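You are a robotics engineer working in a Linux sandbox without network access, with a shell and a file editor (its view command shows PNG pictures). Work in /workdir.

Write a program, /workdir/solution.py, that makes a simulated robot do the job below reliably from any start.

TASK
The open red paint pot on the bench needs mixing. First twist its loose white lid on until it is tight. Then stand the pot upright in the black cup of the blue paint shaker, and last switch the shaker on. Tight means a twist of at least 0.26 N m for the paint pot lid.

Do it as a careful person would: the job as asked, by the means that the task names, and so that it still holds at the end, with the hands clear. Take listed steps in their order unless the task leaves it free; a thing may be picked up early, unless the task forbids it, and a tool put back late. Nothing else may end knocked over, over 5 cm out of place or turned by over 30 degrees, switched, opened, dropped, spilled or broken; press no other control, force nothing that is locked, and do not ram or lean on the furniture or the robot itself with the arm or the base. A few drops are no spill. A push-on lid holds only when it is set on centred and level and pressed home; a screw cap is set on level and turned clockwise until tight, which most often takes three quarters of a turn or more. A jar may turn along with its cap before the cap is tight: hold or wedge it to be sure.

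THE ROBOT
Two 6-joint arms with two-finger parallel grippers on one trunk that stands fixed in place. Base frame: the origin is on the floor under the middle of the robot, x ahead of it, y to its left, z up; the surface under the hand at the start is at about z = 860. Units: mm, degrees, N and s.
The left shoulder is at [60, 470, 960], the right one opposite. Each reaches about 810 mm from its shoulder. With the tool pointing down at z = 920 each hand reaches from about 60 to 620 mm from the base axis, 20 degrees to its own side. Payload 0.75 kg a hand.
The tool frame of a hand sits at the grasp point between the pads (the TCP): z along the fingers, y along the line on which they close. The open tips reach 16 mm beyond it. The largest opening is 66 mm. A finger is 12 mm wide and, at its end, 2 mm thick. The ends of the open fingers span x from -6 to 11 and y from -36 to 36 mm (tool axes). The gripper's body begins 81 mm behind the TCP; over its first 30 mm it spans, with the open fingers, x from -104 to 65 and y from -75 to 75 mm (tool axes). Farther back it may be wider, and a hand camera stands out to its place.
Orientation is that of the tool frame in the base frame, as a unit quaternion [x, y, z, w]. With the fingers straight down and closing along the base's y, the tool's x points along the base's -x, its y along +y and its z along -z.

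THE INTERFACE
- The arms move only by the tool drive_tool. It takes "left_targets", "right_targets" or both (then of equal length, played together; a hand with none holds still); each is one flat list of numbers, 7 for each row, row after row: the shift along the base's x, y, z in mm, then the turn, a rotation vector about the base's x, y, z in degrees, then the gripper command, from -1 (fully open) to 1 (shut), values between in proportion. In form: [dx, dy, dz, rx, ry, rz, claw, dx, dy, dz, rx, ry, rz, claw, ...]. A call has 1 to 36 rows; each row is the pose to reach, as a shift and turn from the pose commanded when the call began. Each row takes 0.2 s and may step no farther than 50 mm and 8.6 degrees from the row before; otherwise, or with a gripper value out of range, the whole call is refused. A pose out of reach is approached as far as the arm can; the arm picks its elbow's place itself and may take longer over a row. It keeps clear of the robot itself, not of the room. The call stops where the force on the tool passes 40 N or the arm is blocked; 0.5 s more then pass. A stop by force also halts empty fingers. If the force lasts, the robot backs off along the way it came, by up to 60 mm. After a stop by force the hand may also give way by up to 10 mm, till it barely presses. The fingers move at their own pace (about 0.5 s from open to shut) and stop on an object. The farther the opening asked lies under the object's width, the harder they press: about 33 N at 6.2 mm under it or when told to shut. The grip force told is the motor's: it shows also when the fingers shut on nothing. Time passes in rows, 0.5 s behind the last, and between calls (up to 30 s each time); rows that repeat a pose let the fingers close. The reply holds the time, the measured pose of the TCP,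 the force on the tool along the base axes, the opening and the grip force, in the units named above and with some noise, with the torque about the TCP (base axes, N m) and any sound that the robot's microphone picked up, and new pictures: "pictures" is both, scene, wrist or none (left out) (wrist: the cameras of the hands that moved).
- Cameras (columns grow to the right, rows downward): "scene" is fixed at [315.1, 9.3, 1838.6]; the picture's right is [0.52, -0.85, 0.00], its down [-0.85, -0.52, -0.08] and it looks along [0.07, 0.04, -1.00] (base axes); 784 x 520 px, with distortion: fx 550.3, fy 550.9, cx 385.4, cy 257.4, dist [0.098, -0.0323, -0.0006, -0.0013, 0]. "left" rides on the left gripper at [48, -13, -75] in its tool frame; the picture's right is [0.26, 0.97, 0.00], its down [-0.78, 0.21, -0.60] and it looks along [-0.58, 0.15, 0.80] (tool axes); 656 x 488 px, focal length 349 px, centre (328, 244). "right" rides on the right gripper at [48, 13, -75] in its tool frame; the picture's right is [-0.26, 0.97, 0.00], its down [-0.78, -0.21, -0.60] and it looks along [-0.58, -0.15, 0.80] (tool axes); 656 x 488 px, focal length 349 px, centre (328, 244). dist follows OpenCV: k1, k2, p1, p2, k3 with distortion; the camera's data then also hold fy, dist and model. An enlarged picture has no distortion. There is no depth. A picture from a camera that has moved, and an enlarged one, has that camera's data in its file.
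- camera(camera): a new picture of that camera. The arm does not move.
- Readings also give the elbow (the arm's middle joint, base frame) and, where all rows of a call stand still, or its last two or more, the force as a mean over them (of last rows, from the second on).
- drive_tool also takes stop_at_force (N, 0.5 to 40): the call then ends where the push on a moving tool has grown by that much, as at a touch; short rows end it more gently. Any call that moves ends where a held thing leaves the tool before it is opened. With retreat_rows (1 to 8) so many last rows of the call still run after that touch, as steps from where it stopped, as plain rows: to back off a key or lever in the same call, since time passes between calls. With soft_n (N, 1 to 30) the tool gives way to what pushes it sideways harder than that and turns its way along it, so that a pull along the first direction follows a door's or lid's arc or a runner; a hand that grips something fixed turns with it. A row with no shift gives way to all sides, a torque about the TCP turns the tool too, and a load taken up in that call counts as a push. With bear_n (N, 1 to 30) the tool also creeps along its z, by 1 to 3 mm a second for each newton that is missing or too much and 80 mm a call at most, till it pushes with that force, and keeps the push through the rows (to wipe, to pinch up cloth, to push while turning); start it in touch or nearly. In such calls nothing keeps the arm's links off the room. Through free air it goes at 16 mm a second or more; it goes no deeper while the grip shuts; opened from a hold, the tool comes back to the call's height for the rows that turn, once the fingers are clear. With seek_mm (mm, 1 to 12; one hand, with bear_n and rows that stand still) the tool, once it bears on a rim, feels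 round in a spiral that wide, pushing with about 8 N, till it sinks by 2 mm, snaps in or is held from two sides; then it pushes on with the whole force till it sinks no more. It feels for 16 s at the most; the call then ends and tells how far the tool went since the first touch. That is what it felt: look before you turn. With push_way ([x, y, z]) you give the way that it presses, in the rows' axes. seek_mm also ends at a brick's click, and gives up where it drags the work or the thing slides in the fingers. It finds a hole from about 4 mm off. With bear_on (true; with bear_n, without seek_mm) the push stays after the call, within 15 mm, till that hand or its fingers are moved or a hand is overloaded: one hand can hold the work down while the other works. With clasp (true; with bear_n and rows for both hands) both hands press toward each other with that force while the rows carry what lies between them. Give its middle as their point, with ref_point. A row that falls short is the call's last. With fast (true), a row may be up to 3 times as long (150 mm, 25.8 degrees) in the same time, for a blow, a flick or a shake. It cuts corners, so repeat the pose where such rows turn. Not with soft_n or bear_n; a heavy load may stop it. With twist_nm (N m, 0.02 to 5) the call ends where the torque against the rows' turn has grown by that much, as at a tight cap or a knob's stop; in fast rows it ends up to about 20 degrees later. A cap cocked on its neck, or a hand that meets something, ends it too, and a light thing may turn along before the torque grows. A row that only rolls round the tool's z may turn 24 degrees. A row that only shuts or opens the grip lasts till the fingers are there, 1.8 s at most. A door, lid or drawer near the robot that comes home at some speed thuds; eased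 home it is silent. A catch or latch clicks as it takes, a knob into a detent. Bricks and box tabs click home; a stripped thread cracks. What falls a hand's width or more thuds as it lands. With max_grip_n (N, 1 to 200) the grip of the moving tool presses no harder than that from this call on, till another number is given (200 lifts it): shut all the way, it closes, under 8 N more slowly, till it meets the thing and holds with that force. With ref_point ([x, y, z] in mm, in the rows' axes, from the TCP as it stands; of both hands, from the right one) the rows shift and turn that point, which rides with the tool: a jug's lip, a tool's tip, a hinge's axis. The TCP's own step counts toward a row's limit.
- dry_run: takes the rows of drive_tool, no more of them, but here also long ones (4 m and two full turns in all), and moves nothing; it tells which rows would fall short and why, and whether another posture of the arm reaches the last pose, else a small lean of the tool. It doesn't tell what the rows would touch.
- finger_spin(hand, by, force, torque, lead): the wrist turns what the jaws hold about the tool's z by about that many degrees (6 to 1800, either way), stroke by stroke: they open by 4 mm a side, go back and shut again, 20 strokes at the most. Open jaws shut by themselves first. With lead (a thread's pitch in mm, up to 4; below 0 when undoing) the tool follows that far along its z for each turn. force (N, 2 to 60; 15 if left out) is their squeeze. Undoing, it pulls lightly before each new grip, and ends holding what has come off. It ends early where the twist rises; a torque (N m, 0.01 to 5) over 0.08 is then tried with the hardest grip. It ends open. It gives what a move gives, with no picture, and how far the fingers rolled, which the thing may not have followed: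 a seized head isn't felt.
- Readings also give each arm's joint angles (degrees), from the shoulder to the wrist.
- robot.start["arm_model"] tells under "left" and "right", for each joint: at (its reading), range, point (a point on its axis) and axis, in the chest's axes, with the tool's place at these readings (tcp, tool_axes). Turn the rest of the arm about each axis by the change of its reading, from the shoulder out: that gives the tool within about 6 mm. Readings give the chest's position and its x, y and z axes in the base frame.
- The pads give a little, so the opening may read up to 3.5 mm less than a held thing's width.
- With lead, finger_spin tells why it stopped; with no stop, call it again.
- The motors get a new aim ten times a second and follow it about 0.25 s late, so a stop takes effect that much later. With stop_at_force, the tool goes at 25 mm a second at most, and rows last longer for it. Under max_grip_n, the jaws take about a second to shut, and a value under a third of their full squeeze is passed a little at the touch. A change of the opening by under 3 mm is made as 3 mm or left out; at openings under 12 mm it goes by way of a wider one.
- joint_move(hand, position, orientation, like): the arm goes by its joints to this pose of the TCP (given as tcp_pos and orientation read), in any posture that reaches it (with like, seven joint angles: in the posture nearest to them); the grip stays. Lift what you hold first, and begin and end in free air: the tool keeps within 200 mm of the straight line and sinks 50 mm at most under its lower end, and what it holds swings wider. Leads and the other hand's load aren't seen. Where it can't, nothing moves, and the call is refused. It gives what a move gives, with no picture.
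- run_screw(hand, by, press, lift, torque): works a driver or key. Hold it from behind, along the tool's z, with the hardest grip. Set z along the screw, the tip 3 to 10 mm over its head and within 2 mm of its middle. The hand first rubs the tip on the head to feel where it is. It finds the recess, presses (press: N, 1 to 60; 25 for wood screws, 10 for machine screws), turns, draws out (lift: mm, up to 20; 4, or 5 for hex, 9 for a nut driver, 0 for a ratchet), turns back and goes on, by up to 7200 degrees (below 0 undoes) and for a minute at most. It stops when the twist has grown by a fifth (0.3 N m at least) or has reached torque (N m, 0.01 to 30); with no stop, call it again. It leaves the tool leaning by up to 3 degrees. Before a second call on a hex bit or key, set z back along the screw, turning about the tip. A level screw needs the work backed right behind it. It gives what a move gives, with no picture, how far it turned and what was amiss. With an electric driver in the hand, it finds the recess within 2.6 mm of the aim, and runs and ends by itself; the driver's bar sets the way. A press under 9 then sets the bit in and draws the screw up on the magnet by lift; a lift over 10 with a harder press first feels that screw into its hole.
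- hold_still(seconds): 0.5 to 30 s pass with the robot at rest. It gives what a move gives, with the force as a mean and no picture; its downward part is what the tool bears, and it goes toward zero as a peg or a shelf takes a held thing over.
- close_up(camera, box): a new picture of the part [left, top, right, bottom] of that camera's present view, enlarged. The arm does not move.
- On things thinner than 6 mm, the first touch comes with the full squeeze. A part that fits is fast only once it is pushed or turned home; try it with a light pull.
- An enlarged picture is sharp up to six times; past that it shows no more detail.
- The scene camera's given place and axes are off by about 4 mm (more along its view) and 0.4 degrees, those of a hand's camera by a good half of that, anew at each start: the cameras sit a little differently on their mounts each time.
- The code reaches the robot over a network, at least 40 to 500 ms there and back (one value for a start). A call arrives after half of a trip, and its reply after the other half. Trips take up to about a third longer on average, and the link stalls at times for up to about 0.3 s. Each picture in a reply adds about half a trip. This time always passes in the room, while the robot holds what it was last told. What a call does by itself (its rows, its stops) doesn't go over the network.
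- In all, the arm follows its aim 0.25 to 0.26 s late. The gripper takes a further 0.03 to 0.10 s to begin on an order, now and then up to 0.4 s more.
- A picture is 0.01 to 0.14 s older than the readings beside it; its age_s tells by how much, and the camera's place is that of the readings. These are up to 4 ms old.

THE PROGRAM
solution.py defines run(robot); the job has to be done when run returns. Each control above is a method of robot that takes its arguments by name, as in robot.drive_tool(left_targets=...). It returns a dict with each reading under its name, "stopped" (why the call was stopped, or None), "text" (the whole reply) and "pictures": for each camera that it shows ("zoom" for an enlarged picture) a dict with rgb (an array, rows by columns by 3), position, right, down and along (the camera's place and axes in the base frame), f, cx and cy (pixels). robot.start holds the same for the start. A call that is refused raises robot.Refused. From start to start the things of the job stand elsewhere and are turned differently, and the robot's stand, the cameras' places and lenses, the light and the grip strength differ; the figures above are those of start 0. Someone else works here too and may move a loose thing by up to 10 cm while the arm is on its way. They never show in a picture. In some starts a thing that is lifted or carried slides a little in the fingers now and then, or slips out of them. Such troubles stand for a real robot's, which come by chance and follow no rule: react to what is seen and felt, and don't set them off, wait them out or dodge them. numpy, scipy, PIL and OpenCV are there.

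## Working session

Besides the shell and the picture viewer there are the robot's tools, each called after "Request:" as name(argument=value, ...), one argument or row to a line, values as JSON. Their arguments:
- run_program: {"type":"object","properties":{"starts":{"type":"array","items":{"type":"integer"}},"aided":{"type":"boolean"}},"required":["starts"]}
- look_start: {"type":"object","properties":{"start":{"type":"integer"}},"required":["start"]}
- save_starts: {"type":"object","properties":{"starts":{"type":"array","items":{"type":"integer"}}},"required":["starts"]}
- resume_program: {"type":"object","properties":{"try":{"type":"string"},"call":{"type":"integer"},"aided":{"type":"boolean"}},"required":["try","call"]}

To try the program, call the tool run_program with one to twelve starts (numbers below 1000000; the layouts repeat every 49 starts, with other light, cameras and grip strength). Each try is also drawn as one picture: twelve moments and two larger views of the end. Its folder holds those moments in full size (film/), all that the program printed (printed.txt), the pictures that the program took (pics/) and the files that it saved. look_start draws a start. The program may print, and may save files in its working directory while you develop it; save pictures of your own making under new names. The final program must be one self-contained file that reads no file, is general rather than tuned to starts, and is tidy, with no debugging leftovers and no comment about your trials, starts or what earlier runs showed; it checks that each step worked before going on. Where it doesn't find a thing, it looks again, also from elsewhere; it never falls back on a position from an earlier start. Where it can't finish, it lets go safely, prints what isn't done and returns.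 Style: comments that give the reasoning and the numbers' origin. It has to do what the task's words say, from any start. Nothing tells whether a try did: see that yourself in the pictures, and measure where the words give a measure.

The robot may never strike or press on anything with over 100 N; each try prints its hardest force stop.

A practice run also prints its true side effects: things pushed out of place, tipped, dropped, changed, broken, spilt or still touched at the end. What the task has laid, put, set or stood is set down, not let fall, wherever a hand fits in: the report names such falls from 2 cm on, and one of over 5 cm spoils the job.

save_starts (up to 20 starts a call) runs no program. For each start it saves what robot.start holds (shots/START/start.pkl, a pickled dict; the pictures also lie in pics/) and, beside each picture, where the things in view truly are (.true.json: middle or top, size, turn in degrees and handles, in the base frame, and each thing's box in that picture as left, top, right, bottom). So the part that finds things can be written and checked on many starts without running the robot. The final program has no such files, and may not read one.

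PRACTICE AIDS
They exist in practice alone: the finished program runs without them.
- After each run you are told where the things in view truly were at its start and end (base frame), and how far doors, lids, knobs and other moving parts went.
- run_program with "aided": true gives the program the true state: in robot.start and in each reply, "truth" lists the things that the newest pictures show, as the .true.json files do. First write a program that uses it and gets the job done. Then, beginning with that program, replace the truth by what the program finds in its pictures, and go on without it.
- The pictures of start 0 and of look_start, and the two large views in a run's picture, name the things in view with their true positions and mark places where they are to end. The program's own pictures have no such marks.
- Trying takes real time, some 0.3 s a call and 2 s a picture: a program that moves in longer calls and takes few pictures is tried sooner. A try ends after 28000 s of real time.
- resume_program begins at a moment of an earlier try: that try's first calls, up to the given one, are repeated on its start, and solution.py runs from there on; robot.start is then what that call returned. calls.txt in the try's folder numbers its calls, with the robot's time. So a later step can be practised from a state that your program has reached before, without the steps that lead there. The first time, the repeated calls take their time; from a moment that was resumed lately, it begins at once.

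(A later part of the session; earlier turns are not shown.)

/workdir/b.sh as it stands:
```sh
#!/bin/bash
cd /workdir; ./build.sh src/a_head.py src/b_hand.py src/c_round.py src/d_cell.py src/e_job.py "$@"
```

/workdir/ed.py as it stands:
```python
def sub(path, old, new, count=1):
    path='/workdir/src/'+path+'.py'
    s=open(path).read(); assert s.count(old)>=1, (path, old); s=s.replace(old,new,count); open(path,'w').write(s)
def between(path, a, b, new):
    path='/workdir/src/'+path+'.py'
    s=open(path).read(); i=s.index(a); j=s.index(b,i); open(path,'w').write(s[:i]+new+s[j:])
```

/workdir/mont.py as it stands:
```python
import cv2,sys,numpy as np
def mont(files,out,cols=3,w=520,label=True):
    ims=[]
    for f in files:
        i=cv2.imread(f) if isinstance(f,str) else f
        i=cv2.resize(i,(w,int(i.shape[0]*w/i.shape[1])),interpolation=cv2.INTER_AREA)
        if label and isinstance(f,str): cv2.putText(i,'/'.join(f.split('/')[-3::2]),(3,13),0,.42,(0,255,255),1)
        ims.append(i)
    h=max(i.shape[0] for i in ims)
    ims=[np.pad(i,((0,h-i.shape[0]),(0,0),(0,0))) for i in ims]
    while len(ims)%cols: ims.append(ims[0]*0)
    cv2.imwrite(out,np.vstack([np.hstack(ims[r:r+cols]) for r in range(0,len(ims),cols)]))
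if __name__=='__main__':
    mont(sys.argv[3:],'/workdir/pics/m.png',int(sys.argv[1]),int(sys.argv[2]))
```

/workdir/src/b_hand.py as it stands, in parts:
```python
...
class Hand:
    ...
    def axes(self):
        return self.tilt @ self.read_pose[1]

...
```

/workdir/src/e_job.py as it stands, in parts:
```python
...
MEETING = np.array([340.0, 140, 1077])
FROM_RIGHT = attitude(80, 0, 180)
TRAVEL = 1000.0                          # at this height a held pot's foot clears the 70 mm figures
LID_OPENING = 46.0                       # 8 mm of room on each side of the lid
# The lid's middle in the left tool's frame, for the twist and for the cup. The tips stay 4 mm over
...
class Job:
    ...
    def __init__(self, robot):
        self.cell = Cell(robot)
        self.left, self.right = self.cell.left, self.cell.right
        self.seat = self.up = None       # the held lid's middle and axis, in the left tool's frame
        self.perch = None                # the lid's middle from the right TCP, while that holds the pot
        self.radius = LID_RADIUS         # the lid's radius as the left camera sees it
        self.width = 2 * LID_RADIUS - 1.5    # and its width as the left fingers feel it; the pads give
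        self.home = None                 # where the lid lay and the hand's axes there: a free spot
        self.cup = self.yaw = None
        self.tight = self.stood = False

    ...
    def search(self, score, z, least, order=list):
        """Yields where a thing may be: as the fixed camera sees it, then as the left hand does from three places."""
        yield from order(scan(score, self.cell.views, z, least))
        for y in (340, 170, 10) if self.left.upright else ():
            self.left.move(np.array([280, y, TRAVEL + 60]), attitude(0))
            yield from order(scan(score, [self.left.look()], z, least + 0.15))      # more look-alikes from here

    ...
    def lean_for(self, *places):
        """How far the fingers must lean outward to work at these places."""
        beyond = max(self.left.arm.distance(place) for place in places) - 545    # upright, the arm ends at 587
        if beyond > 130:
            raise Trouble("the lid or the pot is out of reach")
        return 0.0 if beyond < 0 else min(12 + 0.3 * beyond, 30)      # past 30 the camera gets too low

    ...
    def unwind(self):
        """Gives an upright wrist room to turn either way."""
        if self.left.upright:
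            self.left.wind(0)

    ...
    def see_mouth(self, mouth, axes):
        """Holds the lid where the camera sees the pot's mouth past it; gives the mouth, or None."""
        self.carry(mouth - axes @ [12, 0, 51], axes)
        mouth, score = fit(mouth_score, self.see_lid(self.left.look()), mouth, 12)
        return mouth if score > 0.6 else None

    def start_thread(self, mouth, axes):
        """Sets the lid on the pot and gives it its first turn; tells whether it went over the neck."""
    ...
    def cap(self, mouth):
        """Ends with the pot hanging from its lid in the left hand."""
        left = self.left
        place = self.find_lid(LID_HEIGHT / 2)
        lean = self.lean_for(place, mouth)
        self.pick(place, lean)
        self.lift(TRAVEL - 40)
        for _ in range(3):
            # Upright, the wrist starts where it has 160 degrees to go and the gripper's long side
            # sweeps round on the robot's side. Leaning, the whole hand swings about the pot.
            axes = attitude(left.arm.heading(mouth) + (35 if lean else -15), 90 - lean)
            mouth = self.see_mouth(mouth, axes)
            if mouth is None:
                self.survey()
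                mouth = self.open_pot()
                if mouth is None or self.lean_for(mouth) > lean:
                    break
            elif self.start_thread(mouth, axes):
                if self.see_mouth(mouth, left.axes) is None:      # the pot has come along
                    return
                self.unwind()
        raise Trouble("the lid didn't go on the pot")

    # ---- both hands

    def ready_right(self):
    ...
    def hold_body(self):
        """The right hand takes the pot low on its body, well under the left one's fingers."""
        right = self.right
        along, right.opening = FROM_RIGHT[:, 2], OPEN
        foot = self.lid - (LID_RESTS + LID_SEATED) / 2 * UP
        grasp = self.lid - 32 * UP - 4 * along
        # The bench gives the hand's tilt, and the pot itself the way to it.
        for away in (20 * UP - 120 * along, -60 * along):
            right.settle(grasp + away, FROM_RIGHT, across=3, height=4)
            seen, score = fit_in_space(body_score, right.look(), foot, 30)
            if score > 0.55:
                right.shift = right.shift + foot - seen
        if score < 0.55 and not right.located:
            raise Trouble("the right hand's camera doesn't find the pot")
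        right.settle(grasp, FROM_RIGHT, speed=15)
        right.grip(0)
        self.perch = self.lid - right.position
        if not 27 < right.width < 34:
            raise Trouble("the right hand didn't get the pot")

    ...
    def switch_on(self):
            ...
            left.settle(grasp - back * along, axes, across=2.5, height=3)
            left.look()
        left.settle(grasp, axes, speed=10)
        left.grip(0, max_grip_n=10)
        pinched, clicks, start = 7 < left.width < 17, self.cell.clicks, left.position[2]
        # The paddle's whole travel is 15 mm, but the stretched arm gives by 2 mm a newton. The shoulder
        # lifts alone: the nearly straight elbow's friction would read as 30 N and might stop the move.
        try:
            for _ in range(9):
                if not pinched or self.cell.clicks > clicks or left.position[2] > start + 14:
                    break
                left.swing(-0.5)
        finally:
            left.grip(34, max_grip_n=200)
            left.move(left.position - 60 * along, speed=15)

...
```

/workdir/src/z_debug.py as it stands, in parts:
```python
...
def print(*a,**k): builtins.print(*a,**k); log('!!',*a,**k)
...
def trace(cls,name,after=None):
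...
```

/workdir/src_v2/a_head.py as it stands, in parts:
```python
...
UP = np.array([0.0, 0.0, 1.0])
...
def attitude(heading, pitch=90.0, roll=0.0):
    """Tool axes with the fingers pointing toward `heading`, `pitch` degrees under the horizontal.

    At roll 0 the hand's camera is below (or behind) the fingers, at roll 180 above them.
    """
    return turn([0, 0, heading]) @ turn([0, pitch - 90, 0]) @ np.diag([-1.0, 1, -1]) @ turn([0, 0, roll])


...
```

```bash
cd /workdir && cat > swrep.py <<'E'
import sys,glob,re
import numpy as np
for d in sorted(sum([glob.glob('runs/%s*'%a) for a in sys.argv[1:]],[])):
    try: t=open(d+'/trace.txt').read()
    except: continue
    for part in t.split('> switch_on')[1:]:
        part=part.split('> survey')[0]
        if 'grip left' not in part: continue
        p=part.split('grip left')[1].split('\n')
        z0=float(re.search(r'at \[(.*)\]',p[0]).group(1).split()[2]); x0=[float(v) for v in re.search(r'at \[(.*)\]',p[0]).group(1).split()]
        out=[]
        for l in p[1:]:
            m=re.match(r'\s+sw \[(.*?)\] F \[(.*?)\] w (\S+)',l)
            if m and float(m.group(3))<20: 
                pos=[float(v) for v in m.group(1).split()]; F=[float(v) for v in m.group(2).split()]
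                out.append('%.0f/%.0f'%(pos[2]-z0,F[2]))
            elif 'click' in l: out.append('CLICK')
        print(d[5:],'z0 %.0f'%z0,'w',p[0].split()[0],' '.join(out))
E
python3 swrep.py 039 040
```

```text
039_start24 z0 894 w 13.0 1/-4 5/-9 7/-10 14/-8 CLICK
039_start34 z0 894 w 11.7 4/-5 8/-5 CLICK 13/-8
039_start39 z0 892 w 12.2 0/-8 3/-10 8/-10 CLICK 14/-12
039_start40 z0 895 w 11.9 0/-5 1/-8 5/-8 8/-9 14/-7 CLICK
039_start41 z0 893 w 11.4 0/-7 5/-5 CLICK 11/-9
039_start42 z0 895 w 11.5 1/-6 2/-7 5/-8 9/-8 14/-7 CLICK
039_start43 z0 891 w 11.7 0/-4 2/-7 7/-7 10/-7 14/-7 CLICK
039_start45 z0 895 w 11.8 4/-8 9/-4 CLICK 12/-11
039_start47 z0 895 w 11.8 0/-6 3/-8 10/-5 14/-6 CLICK 18/-9
039_start48 z0 892 w 11.3 6/-5 CLICK 11/-4
040_start100 z0 892 w 11.7 1/1 -0/2 2/-6 2/-1 3/-5 3/-10 3/-12 5/-12 6/-13 CLICK
040_start100 z0 891 w 11.1 0/-2 1/-2 2/-6 2/-10 5/-1 6/-12 6/-3 8/-6 9/-7 CLICK
040_start101 z0 895 w 11.8 -0/-2 -0/-0 -0/2 0/-10 1/-8 1/-11 4/-12 5/-9 CLICK 11/-12
040_start102 z0 894 w 12.2 1/-8 3/-11 6/-1 10/-3 CLICK 18/-2
040_start103 z0 893 w 11.7 0/-2 0/-0 1/1 2/-2 2/-6 4/-12 5/-8 6/-12 CLICK 12/-14
040_start104 z0 893 w 12.6 0/-1 0/2 2/-5 3/-10 3/-9 5/-11 6/-10 8/-14 CLICK 17/-12
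040_start106 z0 895 w 11.9 0/1 1/-4 1/-7 2/-10 4/-6 6/-10 10/-10 CLICK 18/-15
040_start107 z0 893 w 12.6 -1/-3 -0/-5 1/-6 2/-7 4/-13 8/-11 CLICK 12/-14
040_start108 z0 893 w 11.1 0/0 -0/-0 -0/-1 0/-7 2/-9 6/-6 9/-12 CLICK 11/-12
040_start109 z0 896 w 11.7 1/-6 1/-6 2/-7 2/-3 3/-6 5/-8 8/-10 12/-9 CLICK 26/-3
040_start110 z0 898 w 13.0 0/0 0/-8 2/-12 8/-9 17/-3 CLICK
040_start111 z0 894 w 12.2 2/0 2/-2 2/-3 2/-6 8/-3 10/-4 CLICK 14/-10
040_start112 z0 894 w 11.6 0/-4 0/-5 0/-3 1/-8 1/-8 2/-10 3/-10 4/-9 CLICK 12/-8
```

```bash
cd /workdir && ls runs/040_start106/pics | head -50; cat runs/040_start106/calls.txt | sed -n 36,60p | cut -c1-250; cat start0/pics/*.true.json 2>/dev/null | head -5; ls shots | head -60 | tr '\n' ' '
```

```text
000_left.json
000_left.png
000_right.json
000_right.png
000_scene.json
000_scene.png
004_zoom.json
004_zoom.png
005_zoom.json
005_zoom.png
006_zoom.json
006_zoom.png
007_zoom.json
007_zoom.png
008_zoom.json
008_zoom.png
009_zoom.json
009_zoom.png
010_zoom.json
010_zoom.png
013_right.json
013_right.png
019_left.json
019_left.png
022_left.json
022_left.png
026_left.json
026_left.png
043_left.json
043_left.png
047_left.json
047_left.png
052_left.json
052_left.png
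072_left.json
072_left.png
075_left.json
075_left.png
094_left.json
094_left.png
098_left.json
098_left.png
118_left.json
118_left.png
152_zoom.json
152_zoom.png
153_zoom.json
153_zoom.png
154_zoom.json
154_zoom.png
36 65.9 s drive_tool
37 68.0 s drive_tool
38 68.3 s camera
39 71.8 s drive_tool
40 73.3 s drive_tool
41 74.9 s drive_tool
42 75.2 s camera
43 78.3 s drive_tool
44 79.8 s drive_tool
45 81.4 s drive_tool
46 82.9 s drive_tool
47 84.4 s drive_tool
48 86.0 s drive_tool
49 87.5 s drive_tool
50 89.0 s drive_tool
51 90.5 s drive_tool
52 92.0 s drive_tool
53 93.6 s drive_tool
54 95.1 s drive_tool
55 96.3 s drive_tool
56 98.6 s drive_tool
57 100.2 s drive_tool
58 100.4 s camera
59 104.0 s drive_tool
60 104.2 s camera
0 1 10 11 12 13 14 15 16 17 18 19 2 20 21 22 23 24 25 26 27 28 29 3 30 31 32 33 34 35 36 37 38 39 4 40 41 42 43 44 45 46 47 48 49 5 50 51 52 53 54 55 56 57 58 59 6 60 61 62 
```

```bash
cd /workdir && cp solution.py /tmp/keep_solution.py && cat > solution.py <<'E'
def run(robot):
    for cam in ("left","scene"):
        r=robot.camera(camera=cam)
        for t in r['truth']:
            if t['name'].startswith('paint pot'): print(cam,t)
    print(r['left_tcp_pos'],r['left_orientation'])
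E
```

```text
(no output)
```

Request:
resume_program(
  try="040_start106",
  call=54,
  aided=true,
)

```text
start 106: the program crashed; ended at 96 s after 2 calls; force stops 0; side effects: paint/cap is still touched; picture: runs/041_start106/film.png
truly, at the start (base frame, mm): paint pot middle [324.0, 164.0, 882.0], turned 24.0 degrees; paint shaker cup seat top [608.0, 30.0, 930.0], turned -90.0 degrees; paint shaker mode switch middle [530.0, 2.0, 887.0], turned to -0.0 degrees (shut 0.0, open 40.0); unpainted cat figure middle [350.0, -120.0, 892.0], turned -80.0 degrees; unpainted owl figure middle [380.0, 300.0, 894.0], turned -90.0 degrees; paint pot lid middle [365.0, 52.0, 903.0], turned -60.0 degrees; paint pot lid middle [430.0, 142.0, 903.0], turned -85.0 degrees; paint pot middle [365.0, 52.0, 882.0], turned -60.0 degrees; paint pot middle [430.0, 142.0, 882.0], turned -85.0 degrees; paint pot lid middle [450.0, 200.0, 866.0], turned 180.0 degrees; ultrasonic cleaner start key middle [546.0, 195.0, 902.0], slid to -0.0 (shut 0.0, open 3.0); plinth middle [370.0, 450.0, 871.0], turned -90.0 degrees; bench drill feed lever middle [551.0, 464.0, 1182.0], turned to -0.0 degrees (shut 0.0, open 60.0); paint shaker cup middle [608.0, 30.0, 933.0], slid to -0.0 (shut 0.0, open 4.0); bench drill power switch middle [535.0, 520.0, 1094.0], turned to -0.0 degrees (shut 0.0, open 40.0); paint shaker middle [600.0, 30.0, 890.0], turned -90.0 degrees
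truly, at the end (base frame, mm): paint pot middle [324.0, 164.0, 882.0], turned 24.0 degrees; paint shaker cup seat top [608.0, 30.0, 930.0], turned -90.0 degrees; paint shaker mode switch middle [530.0, 2.0, 887.0], turned to -0.0 degrees (shut 0.0, open 40.0); paint pot lid middle [325.0, 162.0, 910.0], turned 170.0 degrees; paint pot lid middle [430.0, 142.0, 903.0], turned -85.0 degrees; paint pot middle [430.0, 142.0, 882.0], turned -85.0 degrees; paint pot lid middle [365.0, 52.0, 903.0], turned -60.0 degrees; paint pot middle [365.0, 52.0, 882.0], turned -60.0 degrees; unpainted owl figure middle [380.0, 300.0, 894.0], turned -90.0 degrees; ultrasonic cleaner start key middle [546.0, 195.0, 902.0], slid to -0.0 (shut 0.0, open 3.0); unpainted cat figure middle [350.0, -120.0, 892.0], turned -80.0 degrees; plinth middle [370.0, 450.0, 871.0], turned -90.0 degrees; paint shaker middle [600.0, 30.0, 890.0], turned -90.0 degrees; paint shaker cup middle [608.0, 30.0, 933.0], slid to -0.0 (shut 0.0, open 4.0); ultrasonic cleaner middle [650.0, 250.0, 895.0], turned -90.0 degrees; cleaner tank middle [665.0, 250.0, 955.0], turned -180.0 degrees
truly, parts that move: paint shaker mode switch turns from 0 (shut) to 40 (open) degrees: -0 at the start, -0 to -0 on the way, -0 at the end; ultrasonic cleaner start key slides from 0 (shut) to 3 (open) mm: -0 at the start, -0 to -0 on the way, -0 at the end; bench drill feed lever turns from 0 (shut) to 60 (open) degrees: -0 at the start, -0 to -0 on the way, -0 at the end; paint shaker cup slides from 0 (shut) to 4 (open) mm: -0 at the start, -0 to -0 on the way, -0 at the end; bench drill power switch turns from 0 (shut) to 40 (open) degrees: -0 at the start, -0 to -0 on the way, -0 at the end; spray booth turntable turns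 from 0 (shut) to 360 (open) degrees: 0 at the start, 0 to 0 on the way, 0 at the end
left {'name': 'paint pot', 'centre': [324.0, 164.0, 882.0], 'size': [32.0, 32.0, 44.0], 'yaw': 24.0, 'tilt': 0, 'foot_top_z': [860.0, 904.0]}
left {'name': 'paint pot lid', 'centre': [325.0, 162.0, 910.0], 'size': [30.0, 30.0, 13.0], 'yaw': 170.0, 'tilt': 0, 'foot_top_z': [904.0, 917.0]}
left {'name': 'paint pot lid', 'centre': [430.0, 142.0, 903.0], 'size': [30.0, 30.0, 13.0], 'yaw': -85.0, 'tilt': 0, 'foot_top_z': [896.0, 909.0]}
left {'name': 'paint pot', 'centre': [430.0, 142.0, 882.0], 'size': [32.0, 32.0, 44.0], 'yaw': -85.0, 'tilt': 0, 'foot_top_z': [860.0, 904.0]}
left {'name': 'paint pot lid', 'centre': [365.0, 52.0, 903.0], 'size': [30.0, 30.0, 13.0], 'yaw': -60.0, 'tilt': 0, 'foot_top_z': [896.0, 909.0]}
left {'name': 'paint pot', 'centre': [365.0, 52.0, 882.0], 'size': [32.0, 32.0, 44.0], 'yaw': -60.0, 'tilt': 0, 'foot_top_z': [860.0, 904.0]}
scene {'name': 'paint pot', 'centre': [324.0, 164.0, 882.0], 'size': [32.0, 32.0, 44.0], 'yaw': 24.0, 'tilt': 0, 'foot_top_z': [860.0, 904.0]}
scene {'name': 'paint pot lid', 'centre': [325.0, 162.0, 910.0], 'size': [30.0, 30.0, 13.0], 'yaw': 170.0, 'tilt': 0, 'foot_top_z': [904.0, 917.0]}
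scene {'name': 'paint pot lid', 'centre': [430.0, 142.0, 903.0], 'size': [30.0, 30.0, 13.0], 'yaw': -85.0, 'tilt': 0, 'foot_top_z': [896.0, 909.0]}
scene {'name': 'paint pot', 'centre': [430.0, 142.0, 882.0], 'size': [32.0, 32.0, 44.0], 'yaw': -85.0, 'tilt': 0, 'foot_top_z': [860.0, 904.0]}
scene {'name': 'paint pot lid', 'centre': [365.0, 52.0, 903.0], 'size': [30.0, 30.0, 13.0], 'yaw': -60.0, 'tilt': 0, 'foot_top_z': [896.0, 909.0]}
scene {'name': 'paint pot', 'centre': [365.0, 52.0, 882.0], 'size': [32.0, 32.0, 44.0], 'yaw': -60.0, 'tilt': 0, 'foot_top_z': [860.0, 904.0]}
Traceback (most recent call last):
  File "solution.py", line 6, in run
    print(r['left_tcp_pos'],r['left_orientation'])
          ~^^^^^^^^^^^^^^^^
KeyError: 'left_tcp_pos'
```

```bash
cd /workdir && cp /tmp/keep_solution.py solution.py && python3 - <<'E'
import glob,re
n=0;miss=[]
for d in sorted(glob.glob('runs/03[2-9]*')+glob.glob('runs/040*')):
    try: t=open(d+'/trace.txt').read()
    except: continue
    parts=t.split('> start_thread')[1:]
    v=[]
    for p in parts:
        m=re.search(r'sink left (\S+)',p)
        if m: v.append(float(m.group(1)))
    if v: n+=1
    if any(x>8.2 or x<3 for x in v) or len(v)>1: print(d,v)
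print(n)
E
```

```text
runs/040_start106 [10.8, 10.8, 10.7, 6.2]
70
```

```bash
cd /workdir && python3 mont.py 2 656 runs/040_start106/pics/047_left.png runs/040_start106/pics/052_left.png
```

```text
(no output)
```

View /workdir/pics/m.png

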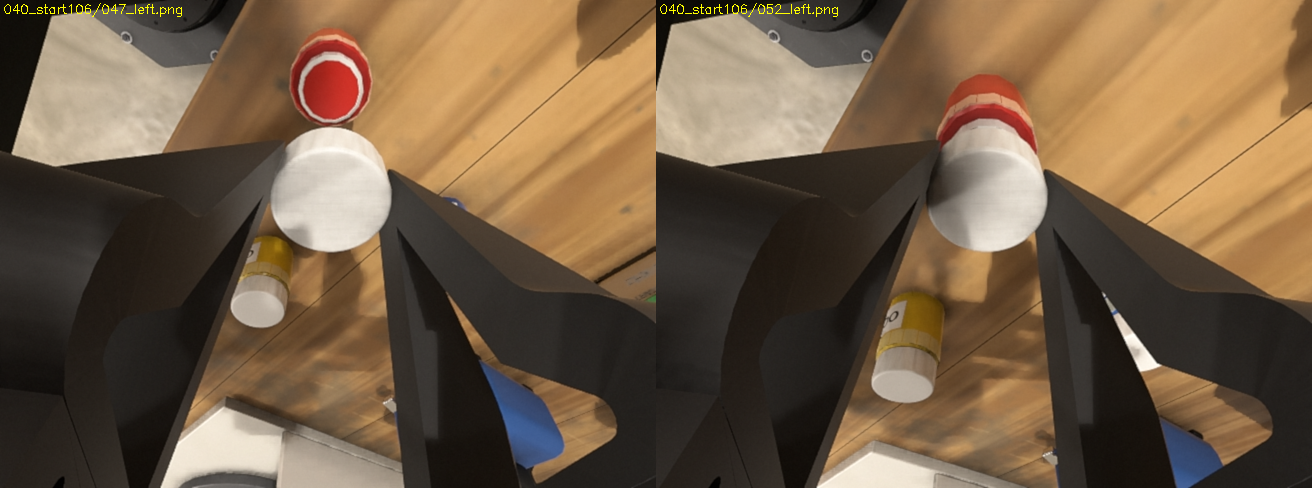

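```bash
cd /workdir && rm -rf src_v3 && cp -r src src_v3 && python3 - <<'E'
from ed import *
sub('e_job','''        for _ in range(3):
            # Upright, the wrist starts''','''        misses = 0
        for _ in range(5):
            # Upright, the wrist starts''')
sub('e_job','''                if mouth is None or self.lean_for(mouth) > lean:
                    break
            elif self.start_thread(mouth, axes):
                if self.see_mouth(mouth, left.axes) is None:      # the pot has come along
                    return
                self.unwind()
''','''                if mouth is None or self.lean_for(mouth) > lean:
                    break
            # One camera tells distance least well, so after a miss aim a little nearer, then farther.
            elif not self.start_thread(mouth + (0, 1.2, -1.2)[misses % 3] * axes[:, 0] * [1, 1, 0], axes):
                misses += 1
            elif self.see_mouth(mouth, left.axes) is None:      # the pot has come along
                return
            else:
                self.unwind()
''')
sub('e_job','''            for _ in range(9):
                if not pinched''','''            for _ in range(13):
                if not pinched''')
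sub('e_job','''        self.perch = None                # the lid's middle from the right TCP, while that holds the pot
''','''        self.perch = PERCH               # the lid's middle from the right TCP, while that holds the pot
''')
sub('e_job','''FROM_RIGHT = attitude(80, 0, 180)
''','''FROM_RIGHT = attitude(80, 0, 180)
PERCH = 32 * UP + 4 * FROM_RIGHT[:, 2]   # the lid from the right TCP, when those fingers are low on the pot
''')
sub('e_job','''        grasp = self.lid - 32 * UP - 4 * along
''','''        grasp = self.lid - PERCH
''')
E
./b.sh src/z_debug.py; python3 -m pyflakes solution.py 2>&1 | head; awk 'length>120{print FILENAME": "FNR": "length}' src/[a-e]_*.py; cat build.sh
```

```text
python3.13: No module named pyflakes
src/c_round.py: 48: 121
src/c_round.py: 105: 125
#!/bin/bash
cd /workdir; cat "$@" > solution.py; python3 -c "import ast;ast.parse(open('solution.py').read())"
```

Request:
run_program(
  starts=[113,114,115,116,117,118,119,120,121,122,123,155],
)

```text
start 113: the program ran to its end; ended at 332 s after 234 calls; force stops 0; side effects: none; picture: runs/042_start113/film.png
truly, at the start (base frame, mm): paint pot middle [492.0, 209.0, 882.0], turned -177.0 degrees; paint shaker cup seat top [608.0, -20.0, 930.0], turned -90.0 degrees; paint shaker mode switch middle [530.0, -48.0, 887.0], turned to -0.0 degrees (shut 0.0, open 40.0); paint pot lid middle [415.0, -60.0, 903.0], turned -60.0 degrees; unpainted owl figure middle [380.0, 250.0, 894.0], turned -90.0 degrees; paint pot middle [415.0, -60.0, 882.0], turned -60.0 degrees; unpainted cat figure middle [350.0, -170.0, 892.0], turned -80.0 degrees; paint pot lid middle [480.0, 30.0, 903.0], turned -85.0 degrees; paint pot middle [480.0, 30.0, 882.0], turned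 -85.0 degrees; paint pot lid middle [450.0, 150.0, 866.0], turned 180.0 degrees; bench drill feed lever middle [551.0, 414.0, 1182.0], turned to -0.0 degrees (shut 0.0, open 60.0); plinth middle [370.0, 400.0, 871.0], turned -90.0 degrees; bench drill power switch middle [535.0, 470.0, 1094.0], turned to -0.0 degrees (shut 0.0, open 40.0); ultrasonic cleaner start key middle [546.0, 145.0, 902.0], slid to -0.0 (shut 0.0, open 3.0); paint shaker cup middle [608.0, -20.0, 933.0], slid to -0.0 (shut 0.0, open 4.0); paint shaker middle [600.0, -20.0, 890.0], turned -90.0 degrees
truly, at the end (base frame, mm): paint pot middle [610.0, -20.0, 952.0], turned -10.0 degrees; paint shaker cup seat top [609.0, -18.0, 930.0], turned -89.0 degrees; paint shaker mode switch middle [531.0, -51.0, 899.0], turned to 39.9 degrees (shut 0.0, open 40.0); unpainted cat figure middle [350.0, -170.0, 892.0], turned -80.0 degrees; paint pot lid middle [415.0, -60.0, 903.0], turned -60.0 degrees; bench drill power switch middle [535.0, 470.0, 1094.0], turned to -0.0 degrees (shut 0.0, open 40.0); bench drill feed lever middle [551.0, 414.0, 1182.0], turned to -0.0 degrees (shut 0.0, open 60.0); paint pot middle [415.0, -60.0, 882.0], turned -60.0 degrees; plinth middle [370.0, 480.0, 871.0], turned -90.0 degrees; plinth middle [370.0, 400.0, 871.0], turned -90.0 degrees; bench drill quill middle [580.0, 470.0, 1027.0], slid to 0.0 (shut 0.0, open 56.0); paint pot lid middle [480.0, 30.0, 903.0], turned -85.0 degrees; filament spool middle [380.0, 635.0, 883.0], turned -40.0 degrees; bench drill chuck middle [580.0, 470.0, 992.0], turned to -0.0 degrees (shut 0.0, open 360.0); unpainted owl figure middle [380.0, 250.0, 894.0], turned -90.0 degrees; paint pot middle [480.0, 30.0, 882.0], turned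 -85.0 degrees
truly, parts that move: paint shaker mode switch turns from 0 (shut) to 40 (open) degrees: -0 at the start, -0 to 40 on the way, 39.9 at the end; bench drill feed lever turns from 0 (shut) to 60 (open) degrees: -0 at the start, -0 to -0 on the way, -0 at the end; bench drill power switch turns from 0 (shut) to 40 (open) degrees: -0 at the start, -0 to -0 on the way, -0 at the end; ultrasonic cleaner start key slides from 0 (shut) to 3 (open) mm: -0 at the start, -0 to -0 on the way, -0 at the end; paint shaker cup slides from 0 (shut) to 4 (open) mm: -0 at the start, -0 to 0.1 on the way, 0 at the end; bench drill quill slides from 0 (shut) to 56 (open) mm: 0 at the start, 0 to 0 on the way, 0 at the end; bench drill chuck turns from 0 (shut) to 360 (open) degrees: -0 at the start, -0 to -0 on the way, -0 at the end; spray booth turntable turns from 0 (shut) to 360 (open) degrees: 0 at the start, 0 to 0 on the way, 0 at the end
Done: the lid is tight, the pot stands in the cup and the shaker runs.

start 114: the program ran to its end; ended at 351 s after 251 calls; force stops 0; side effects: none; picture: runs/042_start114/film.png
truly, at the start (base frame, mm): paint pot middle [301.0, 52.0, 882.0], turned 80.0 degrees; paint shaker cup seat top [608.0, 30.0, 930.0], turned -90.0 degrees; paint shaker mode switch middle [530.0, 2.0, 887.0], turned to -0.0 degrees (shut 0.0, open 40.0); paint pot lid middle [365.0, -39.0, 903.0], turned -60.0 degrees; unpainted cat figure middle [350.0, -120.0, 892.0], turned -80.0 degrees; unpainted owl figure middle [380.0, 300.0, 894.0], turned -90.0 degrees; paint pot middle [365.0, -39.0, 882.0], turned -60.0 degrees; paint pot lid middle [430.0, 51.0, 903.0], turned -85.0 degrees; paint pot lid middle [450.0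, 200.0, 866.0], turned 180.0 degrees; paint pot middle [430.0, 51.0, 882.0], turned -85.0 degrees; ultrasonic cleaner start key middle [546.0, 195.0, 902.0], slid to -0.0 (shut 0.0, open 3.0); plinth middle [370.0, 450.0, 871.0], turned -90.0 degrees; bench drill feed lever middle [552.0, 464.0, 1182.0], turned to -0.0 degrees (shut 0.0, open 60.0); paint shaker cup middle [608.0, 30.0, 933.0], slid to -0.0 (shut 0.0, open 4.0); bench drill power switch middle [535.0, 520.0, 1094.0], turned to -0.0 degrees (shut 0.0, open 40.0); paint shaker middle [600.0, 30.0, 890.0], turned -90.0 degrees
truly, at the end (base frame, mm): paint pot middle [607.0, 31.0, 952.0], turned -96.0 degrees; paint shaker cup seat top [608.0, 32.0, 930.0], turned -89.0 degrees; paint shaker mode switch middle [531.0, 0.0, 899.0], turned to 39.9 degrees (shut 0.0, open 40.0); unpainted cat figure middle [350.0, -120.0, 892.0], turned -80.0 degrees; paint pot lid middle [365.0, -39.0, 903.0], turned -60.0 degrees; bench drill power switch middle [535.0, 520.0, 1094.0], turned to -0.0 degrees (shut 0.0, open 40.0); bench drill feed lever middle [552.0, 464.0, 1182.0], turned to -0.0 degrees (shut 0.0, open 60.0); paint pot middle [365.0, -39.0, 882.0], turned -60.0 degrees; plinth middle [370.0, 450.0, 871.0], turned -90.0 degrees; plinth middle [370.0, 530.0, 871.0], turned -90.0 degrees; unpainted owl figure middle [380.0, 300.0, 894.0], turned -90.0 degrees; paint pot lid middle [430.0, 51.0, 903.0], turned -85.0 degrees; bench drill quill middle [580.0, 520.0, 1027.0], slid to 0.0 (shut 0.0, open 56.0); paint pot middle [430.0, 51.0, 882.0], turned -85.0 degrees; bench drill chuck middle [580.0, 520.0, 992.0], turned to -0.0 degrees (shut 0.0, open 360.0); filament spool middle [380.0, 685.0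, 883.0], turned -40.0 degrees
truly, parts that move: paint shaker mode switch turns from 0 (shut) to 40 (open) degrees: -0 at the start, -0 to 40 on the way, 39.9 at the end; ultrasonic cleaner start key slides from 0 (shut) to 3 (open) mm: -0 at the start, -0 to -0 on the way, -0 at the end; bench drill feed lever turns from 0 (shut) to 60 (open) degrees: -0 at the start, -0 to -0 on the way, -0 at the end; paint shaker cup slides from 0 (shut) to 4 (open) mm: -0 at the start, -0 to 0.1 on the way, -0 at the end; bench drill power switch turns from 0 (shut) to 40 (open) degrees: -0 at the start, -0 to -0 on the way, -0 at the end; spray booth fan switch turns from 0 (shut) to 40 (open) degrees: -0 at the start, -0 to -0 on the way, -0 at the end; bench drill quill slides from 0 (shut) to 56 (open) mm: 0 at the start, 0 to 0 on the way, 0 at the end; bench drill chuck turns from 0 (shut) to 360 (open) degrees: -0 at the start, -0 to -0 on the way, -0 at the end
Done: the lid is tight, the pot stands in the cup and the shaker runs.

start 115: the program ran to its end; ended at 449 s after 275 calls; force stops 0; side effects: none; picture: runs/042_start115/film.png
truly, at the start (base frame, mm): paint pot middle [392.0, 134.0, 882.0], turned 147.0 degrees; paint shaker cup seat top [608.0, 30.0, 930.0], turned -90.0 degrees; paint shaker mode switch middle [530.0, 2.0, 887.0], turned to -0.0 degrees (shut 0.0, open 40.0); paint pot lid middle [314.0, -10.0, 903.0], turned -60.0 degrees; paint pot middle [314.0, -10.0, 882.0], turned -60.0 degrees; unpainted cat figure middle [350.0, -120.0, 892.0], turned -80.0 degrees; unpainted owl figure middle [380.0, 300.0, 894.0], turned -90.0 degrees; paint pot lid middle [379.0, 80.0, 903.0], turned -85.0 degrees;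 paint pot middle [379.0, 80.0, 882.0], turned -85.0 degrees; paint pot lid middle [450.0, 200.0, 866.0], turned 180.0 degrees; ultrasonic cleaner start key middle [546.0, 195.0, 902.0], slid to -0.0 (shut 0.0, open 3.0); plinth middle [370.0, 450.0, 871.0], turned -90.0 degrees; bench drill feed lever middle [551.0, 464.0, 1182.0], turned to -0.0 degrees (shut 0.0, open 60.0); paint shaker cup middle [608.0, 30.0, 933.0], slid to -0.0 (shut 0.0, open 4.0); paint shaker middle [600.0, 30.0, 890.0], turned -90.0 degrees; bench drill power switch middle [535.0, 520.0, 1094.0], turned to -0.0 degrees (shut 0.0, open 40.0)
truly, at the end (base frame, mm): paint pot middle [606.0, 29.0, 952.0], turned -30.0 degrees; paint shaker cup seat top [609.0, 27.0, 930.0], turned -89.0 degrees; paint shaker mode switch middle [531.0, 0.0, 899.0], turned to 39.9 degrees (shut 0.0, open 40.0); unpainted cat figure middle [350.0, -120.0, 892.0], turned -80.0 degrees; paint pot lid middle [314.0, -10.0, 903.0], turned -60.0 degrees; bench drill feed lever middle [551.0, 464.0, 1182.0], turned to -0.0 degrees (shut 0.0, open 60.0); bench drill power switch middle [535.0, 520.0, 1094.0], turned to -0.0 degrees (shut 0.0, open 40.0); paint pot middle [314.0, -10.0, 882.0], turned -60.0 degrees; plinth middle [370.0, 450.0, 871.0], turned -90.0 degrees; plinth middle [370.0, 530.0, 871.0], turned -90.0 degrees; unpainted owl figure middle [380.0, 300.0, 894.0], turned -90.0 degrees; paint pot lid middle [379.0, 80.0, 903.0], turned -85.0 degrees; bench drill quill middle [580.0, 520.0, 1027.0], slid to 0.0 (shut 0.0, open 56.0); paint pot middle [379.0, 80.0, 882.0], turned -85.0 degrees; bench drill chuck middle [580.0, 520.0, 992.0], turned to -0.0 degrees (shut 0.0, open 360.0); filament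 spool middle [380.0, 685.0, 883.0], turned -40.0 degrees
truly, parts that move: paint shaker mode switch turns from 0 (shut) to 40 (open) degrees: -0 at the start, -0 to 40 on the way, 39.9 at the end; ultrasonic cleaner start key slides from 0 (shut) to 3 (open) mm: -0 at the start, -0 to -0 on the way, -0 at the end; bench drill feed lever turns from 0 (shut) to 60 (open) degrees: -0 at the start, -0 to -0 on the way, -0 at the end; paint shaker cup slides from 0 (shut) to 4 (open) mm: -0 at the start, -0 to 0.1 on the way, -0 at the end; bench drill power switch turns from 0 (shut) to 40 (open) degrees: -0 at the start, -0 to -0 on the way, -0 at the end; spray booth fan switch turns from 0 (shut) to 40 (open) degrees: -0 at the start, -0 to -0 on the way, -0 at the end; bench drill quill slides from 0 (shut) to 56 (open) mm: 0 at the start, 0 to 0 on the way, 0 at the end; bench drill chuck turns from 0 (shut) to 360 (open) degrees: -0 at the start, -0 to -0 on the way, -0 at the end
Done: the lid is tight, the pot stands in the cup and the shaker runs.

start 116: the program ran to its end; ended at 337 s after 244 calls; force stops 0; side effects: none; picture: runs/042_start116/film.png
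truly, at the start (base frame, mm): paint pot middle [410.0, 103.0, 882.0], turned -32.0 degrees; paint shaker cup seat top [608.0, 30.0, 930.0], turned -90.0 degrees; paint shaker mode switch middle [530.0, 2.0, 887.0], turned to -0.0 degrees (shut 0.0, open 40.0); unpainted cat figure middle [350.0, -120.0, 892.0], turned -80.0 degrees; paint pot lid middle [406.0, -10.0, 903.0], turned -60.0 degrees; unpainted owl figure middle [380.0, 300.0, 894.0], turned -90.0 degrees; paint pot middle [406.0, -10.0, 882.0], turned -60.0 degrees; paint pot lid middle [450.0, 200.0, 866.0], turned 180.0 degrees; paint pot lid middle [471.0, 80.0, 903.0], turned -85.0 degrees; paint pot middle [471.0, 80.0, 882.0], turned -85.0 degrees; ultrasonic cleaner start key middle [546.0, 195.0, 902.0], slid to -0.0 (shut 0.0, open 3.0); plinth middle [370.0, 450.0, 871.0], turned -90.0 degrees; paint shaker cup middle [608.0, 30.0, 933.0], slid to -0.0 (shut 0.0, open 4.0); paint shaker middle [600.0, 30.0, 890.0], turned -90.0 degrees; cleaner tank middle [665.0, 250.0, 955.0], turned -180.0 degrees; ultrasonic cleaner middle [650.0, 250.0, 895.0], turned -90.0 degrees
truly, at the end (base frame, mm): paint pot middle [609.0, 24.0, 952.0], turned 147.0 degrees; paint shaker cup seat top [608.0, 27.0, 930.0], turned -90.0 degrees; paint shaker mode switch middle [530.0, 2.0, 899.0], turned to 39.9 degrees (shut 0.0, open 40.0); unpainted cat figure middle [350.0, -120.0, 892.0], turned -80.0 degrees; bench drill feed lever middle [551.0, 464.0, 1182.0], turned to -0.0 degrees (shut 0.0, open 60.0); bench drill power switch middle [535.0, 520.0, 1094.0], turned to -0.0 degrees (shut 0.0, open 40.0); paint pot lid middle [406.0, -10.0, 903.0], turned -60.0 degrees; paint pot middle [406.0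, -10.0, 882.0], turned -60.0 degrees; plinth middle [370.0, 450.0, 871.0], turned -90.0 degrees; plinth middle [370.0, 530.0, 871.0], turned -90.0 degrees; unpainted owl figure middle [380.0, 300.0, 894.0], turned -90.0 degrees; bench drill quill middle [580.0, 520.0, 1027.0], slid to 0.0 (shut 0.0, open 56.0); bench drill chuck middle [580.0, 520.0, 992.0], turned to -0.0 degrees (shut 0.0, open 360.0); spray booth turntable middle [560.0, -311.0, 880.0], turned to 0.0 degrees (shut 0.0, open 360.0); filament spool middle [380.0, 685.0, 883.0], turned -40.0 degrees; paint pot lid middle [471.0, 80.0, 903.0], turned -85.0 degrees
truly, parts that move: paint shaker mode switch turns from 0 (shut) to 40 (open) degrees: -0 at the start, -0 to 40 on the way, 39.9 at the end; ultrasonic cleaner start key slides from 0 (shut) to 3 (open) mm: -0 at the start, -0 to -0 on the way, -0 at the end; paint shaker cup slides from 0 (shut) to 4 (open) mm: -0 at the start, -0 to 0.1 on the way, 0.1 at the end; spray booth fan switch turns from 0 (shut) to 40 (open) degrees: -0 at the start, -0 to -0 on the way, -0 at the end; bench drill quill slides from 0 (shut) to 56 (open) mm: 0 at the start, 0 to 0 on the way, 0 at the end; bench drill chuck turns from 0 (shut) to 360 (open) degrees: -0 at the start, -0 to -0 on the way, -0 at the end; spray booth turntable turns from 0 (shut) to 360 (open) degrees: 0 at the start, 0 to 0 on the way, 0 at the end; paint shaker shaft slides from -3 (shut) to 3 (open) mm: 0 at the start, -2.8 to 3 on the way, -1.2 at the end
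Done: the lid is tight, the pot stands in the cup and the shaker runs.

start 117: the program ran to its end; ended at 417 s after 264 calls; force stops 0; side effects: none; picture: runs/042_start117/film.png
truly, at the start (base frame, mm): paint pot middle [504.0, 183.0, 882.0], turned 24.0 degrees; paint shaker cup seat top [608.0, 80.0, 930.0], turned -90.0 degrees; paint shaker mode switch middle [530.0, 52.0, 887.0], turned to -0.0 degrees (shut 0.0, open 40.0); unpainted owl figure middle [380.0, 350.0, 894.0], turned -90.0 degrees; unpainted cat figure middle [350.0, -70.0, 892.0], turned -80.0 degrees; bench drill feed lever middle [551.0, 514.0, 1182.0], turned to -0.0 degrees (shut 0.0, open 60.0); paint pot lid middle [417.0, 40.0, 903.0], turned -60.0 degrees; bench drill power switch middle [535.0, 570.0, 1094.0], turned to -0.0 degrees (shut 0.0, open 40.0); paint pot lid middle [450.0, 250.0, 866.0], turned 180.0 degrees; paint pot middle [417.0, 40.0, 882.0], turned -60.0 degrees; plinth middle [370.0, 500.0, 871.0], turned -90.0 degrees; ultrasonic cleaner start key middle [546.0, 245.0, 902.0], slid to -0.0 (shut 0.0, open 3.0); bench drill quill middle [580.0, 570.0, 1027.0], slid to 0.0 (shut 0.0, open 56.0); bench drill chuck middle [580.0, 570.0, 992.0], turned to -0.0 degrees (shut 0.0, open 360.0); paint pot lid middle [482.0, 130.0, 903.0], turned -85.0 degrees; bench drill bit middle [580.0, 570.0, 962.0], slid to -0.0 (shut 0.0, open 14.0)
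truly, at the end (base frame, mm): paint pot middle [608.0, 85.0, 952.0], turned -167.0 degrees; paint shaker cup seat top [608.0, 82.0, 930.0], turned -89.0 degrees; paint shaker mode switch middle [530.0, 51.0, 899.0], turned to 39.8 degrees (shut 0.0, open 40.0); unpainted cat figure middle [350.0, -70.0, 892.0], turned -80.0 degrees; bench drill feed lever middle [551.0, 514.0, 1182.0], turned to -0.0 degrees (shut 0.0, open 60.0); bench drill power switch middle [535.0, 570.0, 1094.0], turned to -0.0 degrees (shut 0.0, open 40.0); unpainted owl figure middle [380.0, 350.0, 894.0], turned -90.0 degrees; plinth middle [370.0, 500.0, 871.0], turned -90.0 degrees; paint pot lid middle [417.0, 40.0, 903.0], turned -60.0 degrees; plinth middle [370.0, 580.0, 871.0], turned -90.0 degrees; paint pot middle [417.0, 40.0, 882.0], turned -60.0 degrees; bench drill quill middle [580.0, 570.0, 1027.0], slid to 0.0 (shut 0.0, open 56.0); bench drill chuck middle [580.0, 570.0, 992.0], turned to -0.0 degrees (shut 0.0, open 360.0); bench drill bit middle [580.0, 570.0, 962.0], slid to -0.0 (shut 0.0, open 14.0); filament spool middle [380.0, 735.0, 883.0], turned -40.0 degrees; spray booth middle [600.0, -280.0, 1042.0], turned -90.0 degrees
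truly, parts that move: paint shaker mode switch turns from 0 (shut) to 40 (open) degrees: -0 at the start, -0 to 40 on the way, 39.8 at the end; bench drill feed lever turns from 0 (shut) to 60 (open) degrees: -0 at the start, -0 to -0 on the way, -0 at the end; bench drill power switch turns from 0 (shut) to 40 (open) degrees: -0 at the start, -0 to -0 on the way, -0 at the end; ultrasonic cleaner start key slides from 0 (shut) to 3 (open) mm: -0 at the start, -0 to -0 on the way, -0 at the end; bench drill quill slides from 0 (shut) to 56 (open) mm: 0 at the start, 0 to 0 on the way, 0 at the end; bench drill chuck turns from 0 (shut) to 360 (open) degrees: -0 at the start, -0 to -0 on the way, -0 at the end; bench drill bit slides from 0 (shut) to 14 (open) mm: -0 at the start, -0 to -0 on the way, -0 at the end; spray booth fan switch turns from 0 (shut) to 40 (open) degrees: -0 at the start, -0 to -0 on the way, -0 at the end
Done: the lid is tight, the pot stands in the cup and the shaker runs.

start 118: the program ran to its end; ended at 356 s after 251 calls; force stops 0; side effects: none; picture: runs/042_start118/film.png
truly, at the start (base frame, mm): paint pot middle [375.0, 216.0, 882.0], turned -102.0 degrees; paint shaker cup seat top [608.0, 30.0, 930.0], turned -90.0 degrees; paint shaker mode switch middle [530.0, 2.0, 887.0], turned to -0.0 degrees (shut 0.0, open 40.0); unpainted owl figure middle [380.0, 300.0, 894.0], turned -90.0 degrees; paint pot lid middle [450.0, 200.0, 866.0], turned 180.0 degrees; spray booth fan switch middle [435.0, -495.0, 896.0], turned to -0.0 degrees (shut 0.0, open 40.0); plinth middle [370.0, 450.0, 871.0], turned -90.0 degrees; sponge middle [350.0, -580.0, 876.0]; ultrasonic cleaner start key middle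 [546.0, 195.0, 902.0], slid to -0.0 (shut 0.0, open 3.0); paint pot lid middle [430.0, 52.0, 903.0], turned -85.0 degrees; paint pot middle [430.0, 52.0, 882.0], turned -85.0 degrees; plinth middle [370.0, 530.0, 871.0], turned -90.0 degrees; paint pot lid middle [365.0, -38.0, 903.0], turned -60.0 degrees; cleaner tank middle [665.0, 250.0, 955.0], turned -180.0 degrees; paint pot middle [365.0, -38.0, 882.0], turned -60.0 degrees; ultrasonic cleaner middle [650.0, 250.0, 895.0], turned -90.0 degrees
truly, at the end (base frame, mm): paint pot middle [608.0, 28.0, 952.0], turned 70.0 degrees; paint shaker cup seat top [608.0, 27.0, 930.0], turned -90.0 degrees; paint shaker mode switch middle [530.0, 1.0, 899.0], turned to 39.9 degrees (shut 0.0, open 40.0); unpainted cat figure middle [350.0, -120.0, 892.0], turned -80.0 degrees; paint pot lid middle [365.0, -38.0, 903.0], turned -60.0 degrees; paint pot middle [365.0, -38.0, 882.0], turned -60.0 degrees; bench drill power switch middle [535.0, 520.0, 1094.0], turned to -0.0 degrees (shut 0.0, open 40.0); plinth middle [370.0, 450.0, 871.0], turned -90.0 degrees; plinth middle [370.0, 530.0, 871.0], turned -90.0 degrees; unpainted owl figure middle [380.0, 300.0, 894.0], turned -90.0 degrees; paint pot lid middle [430.0, 52.0, 903.0], turned -85.0 degrees; bench drill quill middle [580.0, 520.0, 1027.0], slid to 0.0 (shut 0.0, open 56.0); paint pot middle [430.0, 52.0, 882.0], turned -85.0 degrees; bench drill chuck middle [580.0, 520.0, 992.0], turned to -0.0 degrees (shut 0.0, open 360.0); filament spool middle [380.0, 685.0, 883.0], turned -40.0 degrees; spray booth fan switch middle [435.0, -495.0, 896.0], turned to -0.0 degrees (shut 0.0, open 40.0)
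truly, parts that move: paint shaker mode switch turns from 0 (shut) to 40 (open) degrees: -0 at the start, -0 to 40 on the way, 39.9 at the end; spray booth fan switch turns from 0 (shut) to 40 (open) degrees: -0 at the start, -0 to -0 on the way, -0 at the end; ultrasonic cleaner start key slides from 0 (shut) to 3 (open) mm: -0 at the start, -0 to -0 on the way, -0 at the end; spray booth turntable turns from 0 (shut) to 360 (open) degrees: 0 at the start, 0 to 0 on the way, 0 at the end; paint shaker cup slides from 0 (shut) to 4 (open) mm: -0 at the start, -0 to 0.1 on the way, 0 at the end; paint shaker shaft slides from -3 (shut) to 3 (open) mm: 0 at the start, -3 to 3 on the way, -0.4 at the end; bench drill quill slides from 0 (shut) to 56 (open) mm: 0 at the start, 0 to 0 on the way, 0 at the end; bench drill chuck turns from 0 (shut) to 360 (open) degrees: -0 at the start, -0 to -0 on the way, -0 at the end
Done: the lid is tight, the pot stands in the cup and the shaker runs.

start 119: the program ran to its end; ended at 443 s after 250 calls; force stops 0; side effects: none; picture: runs/042_start119/film.png
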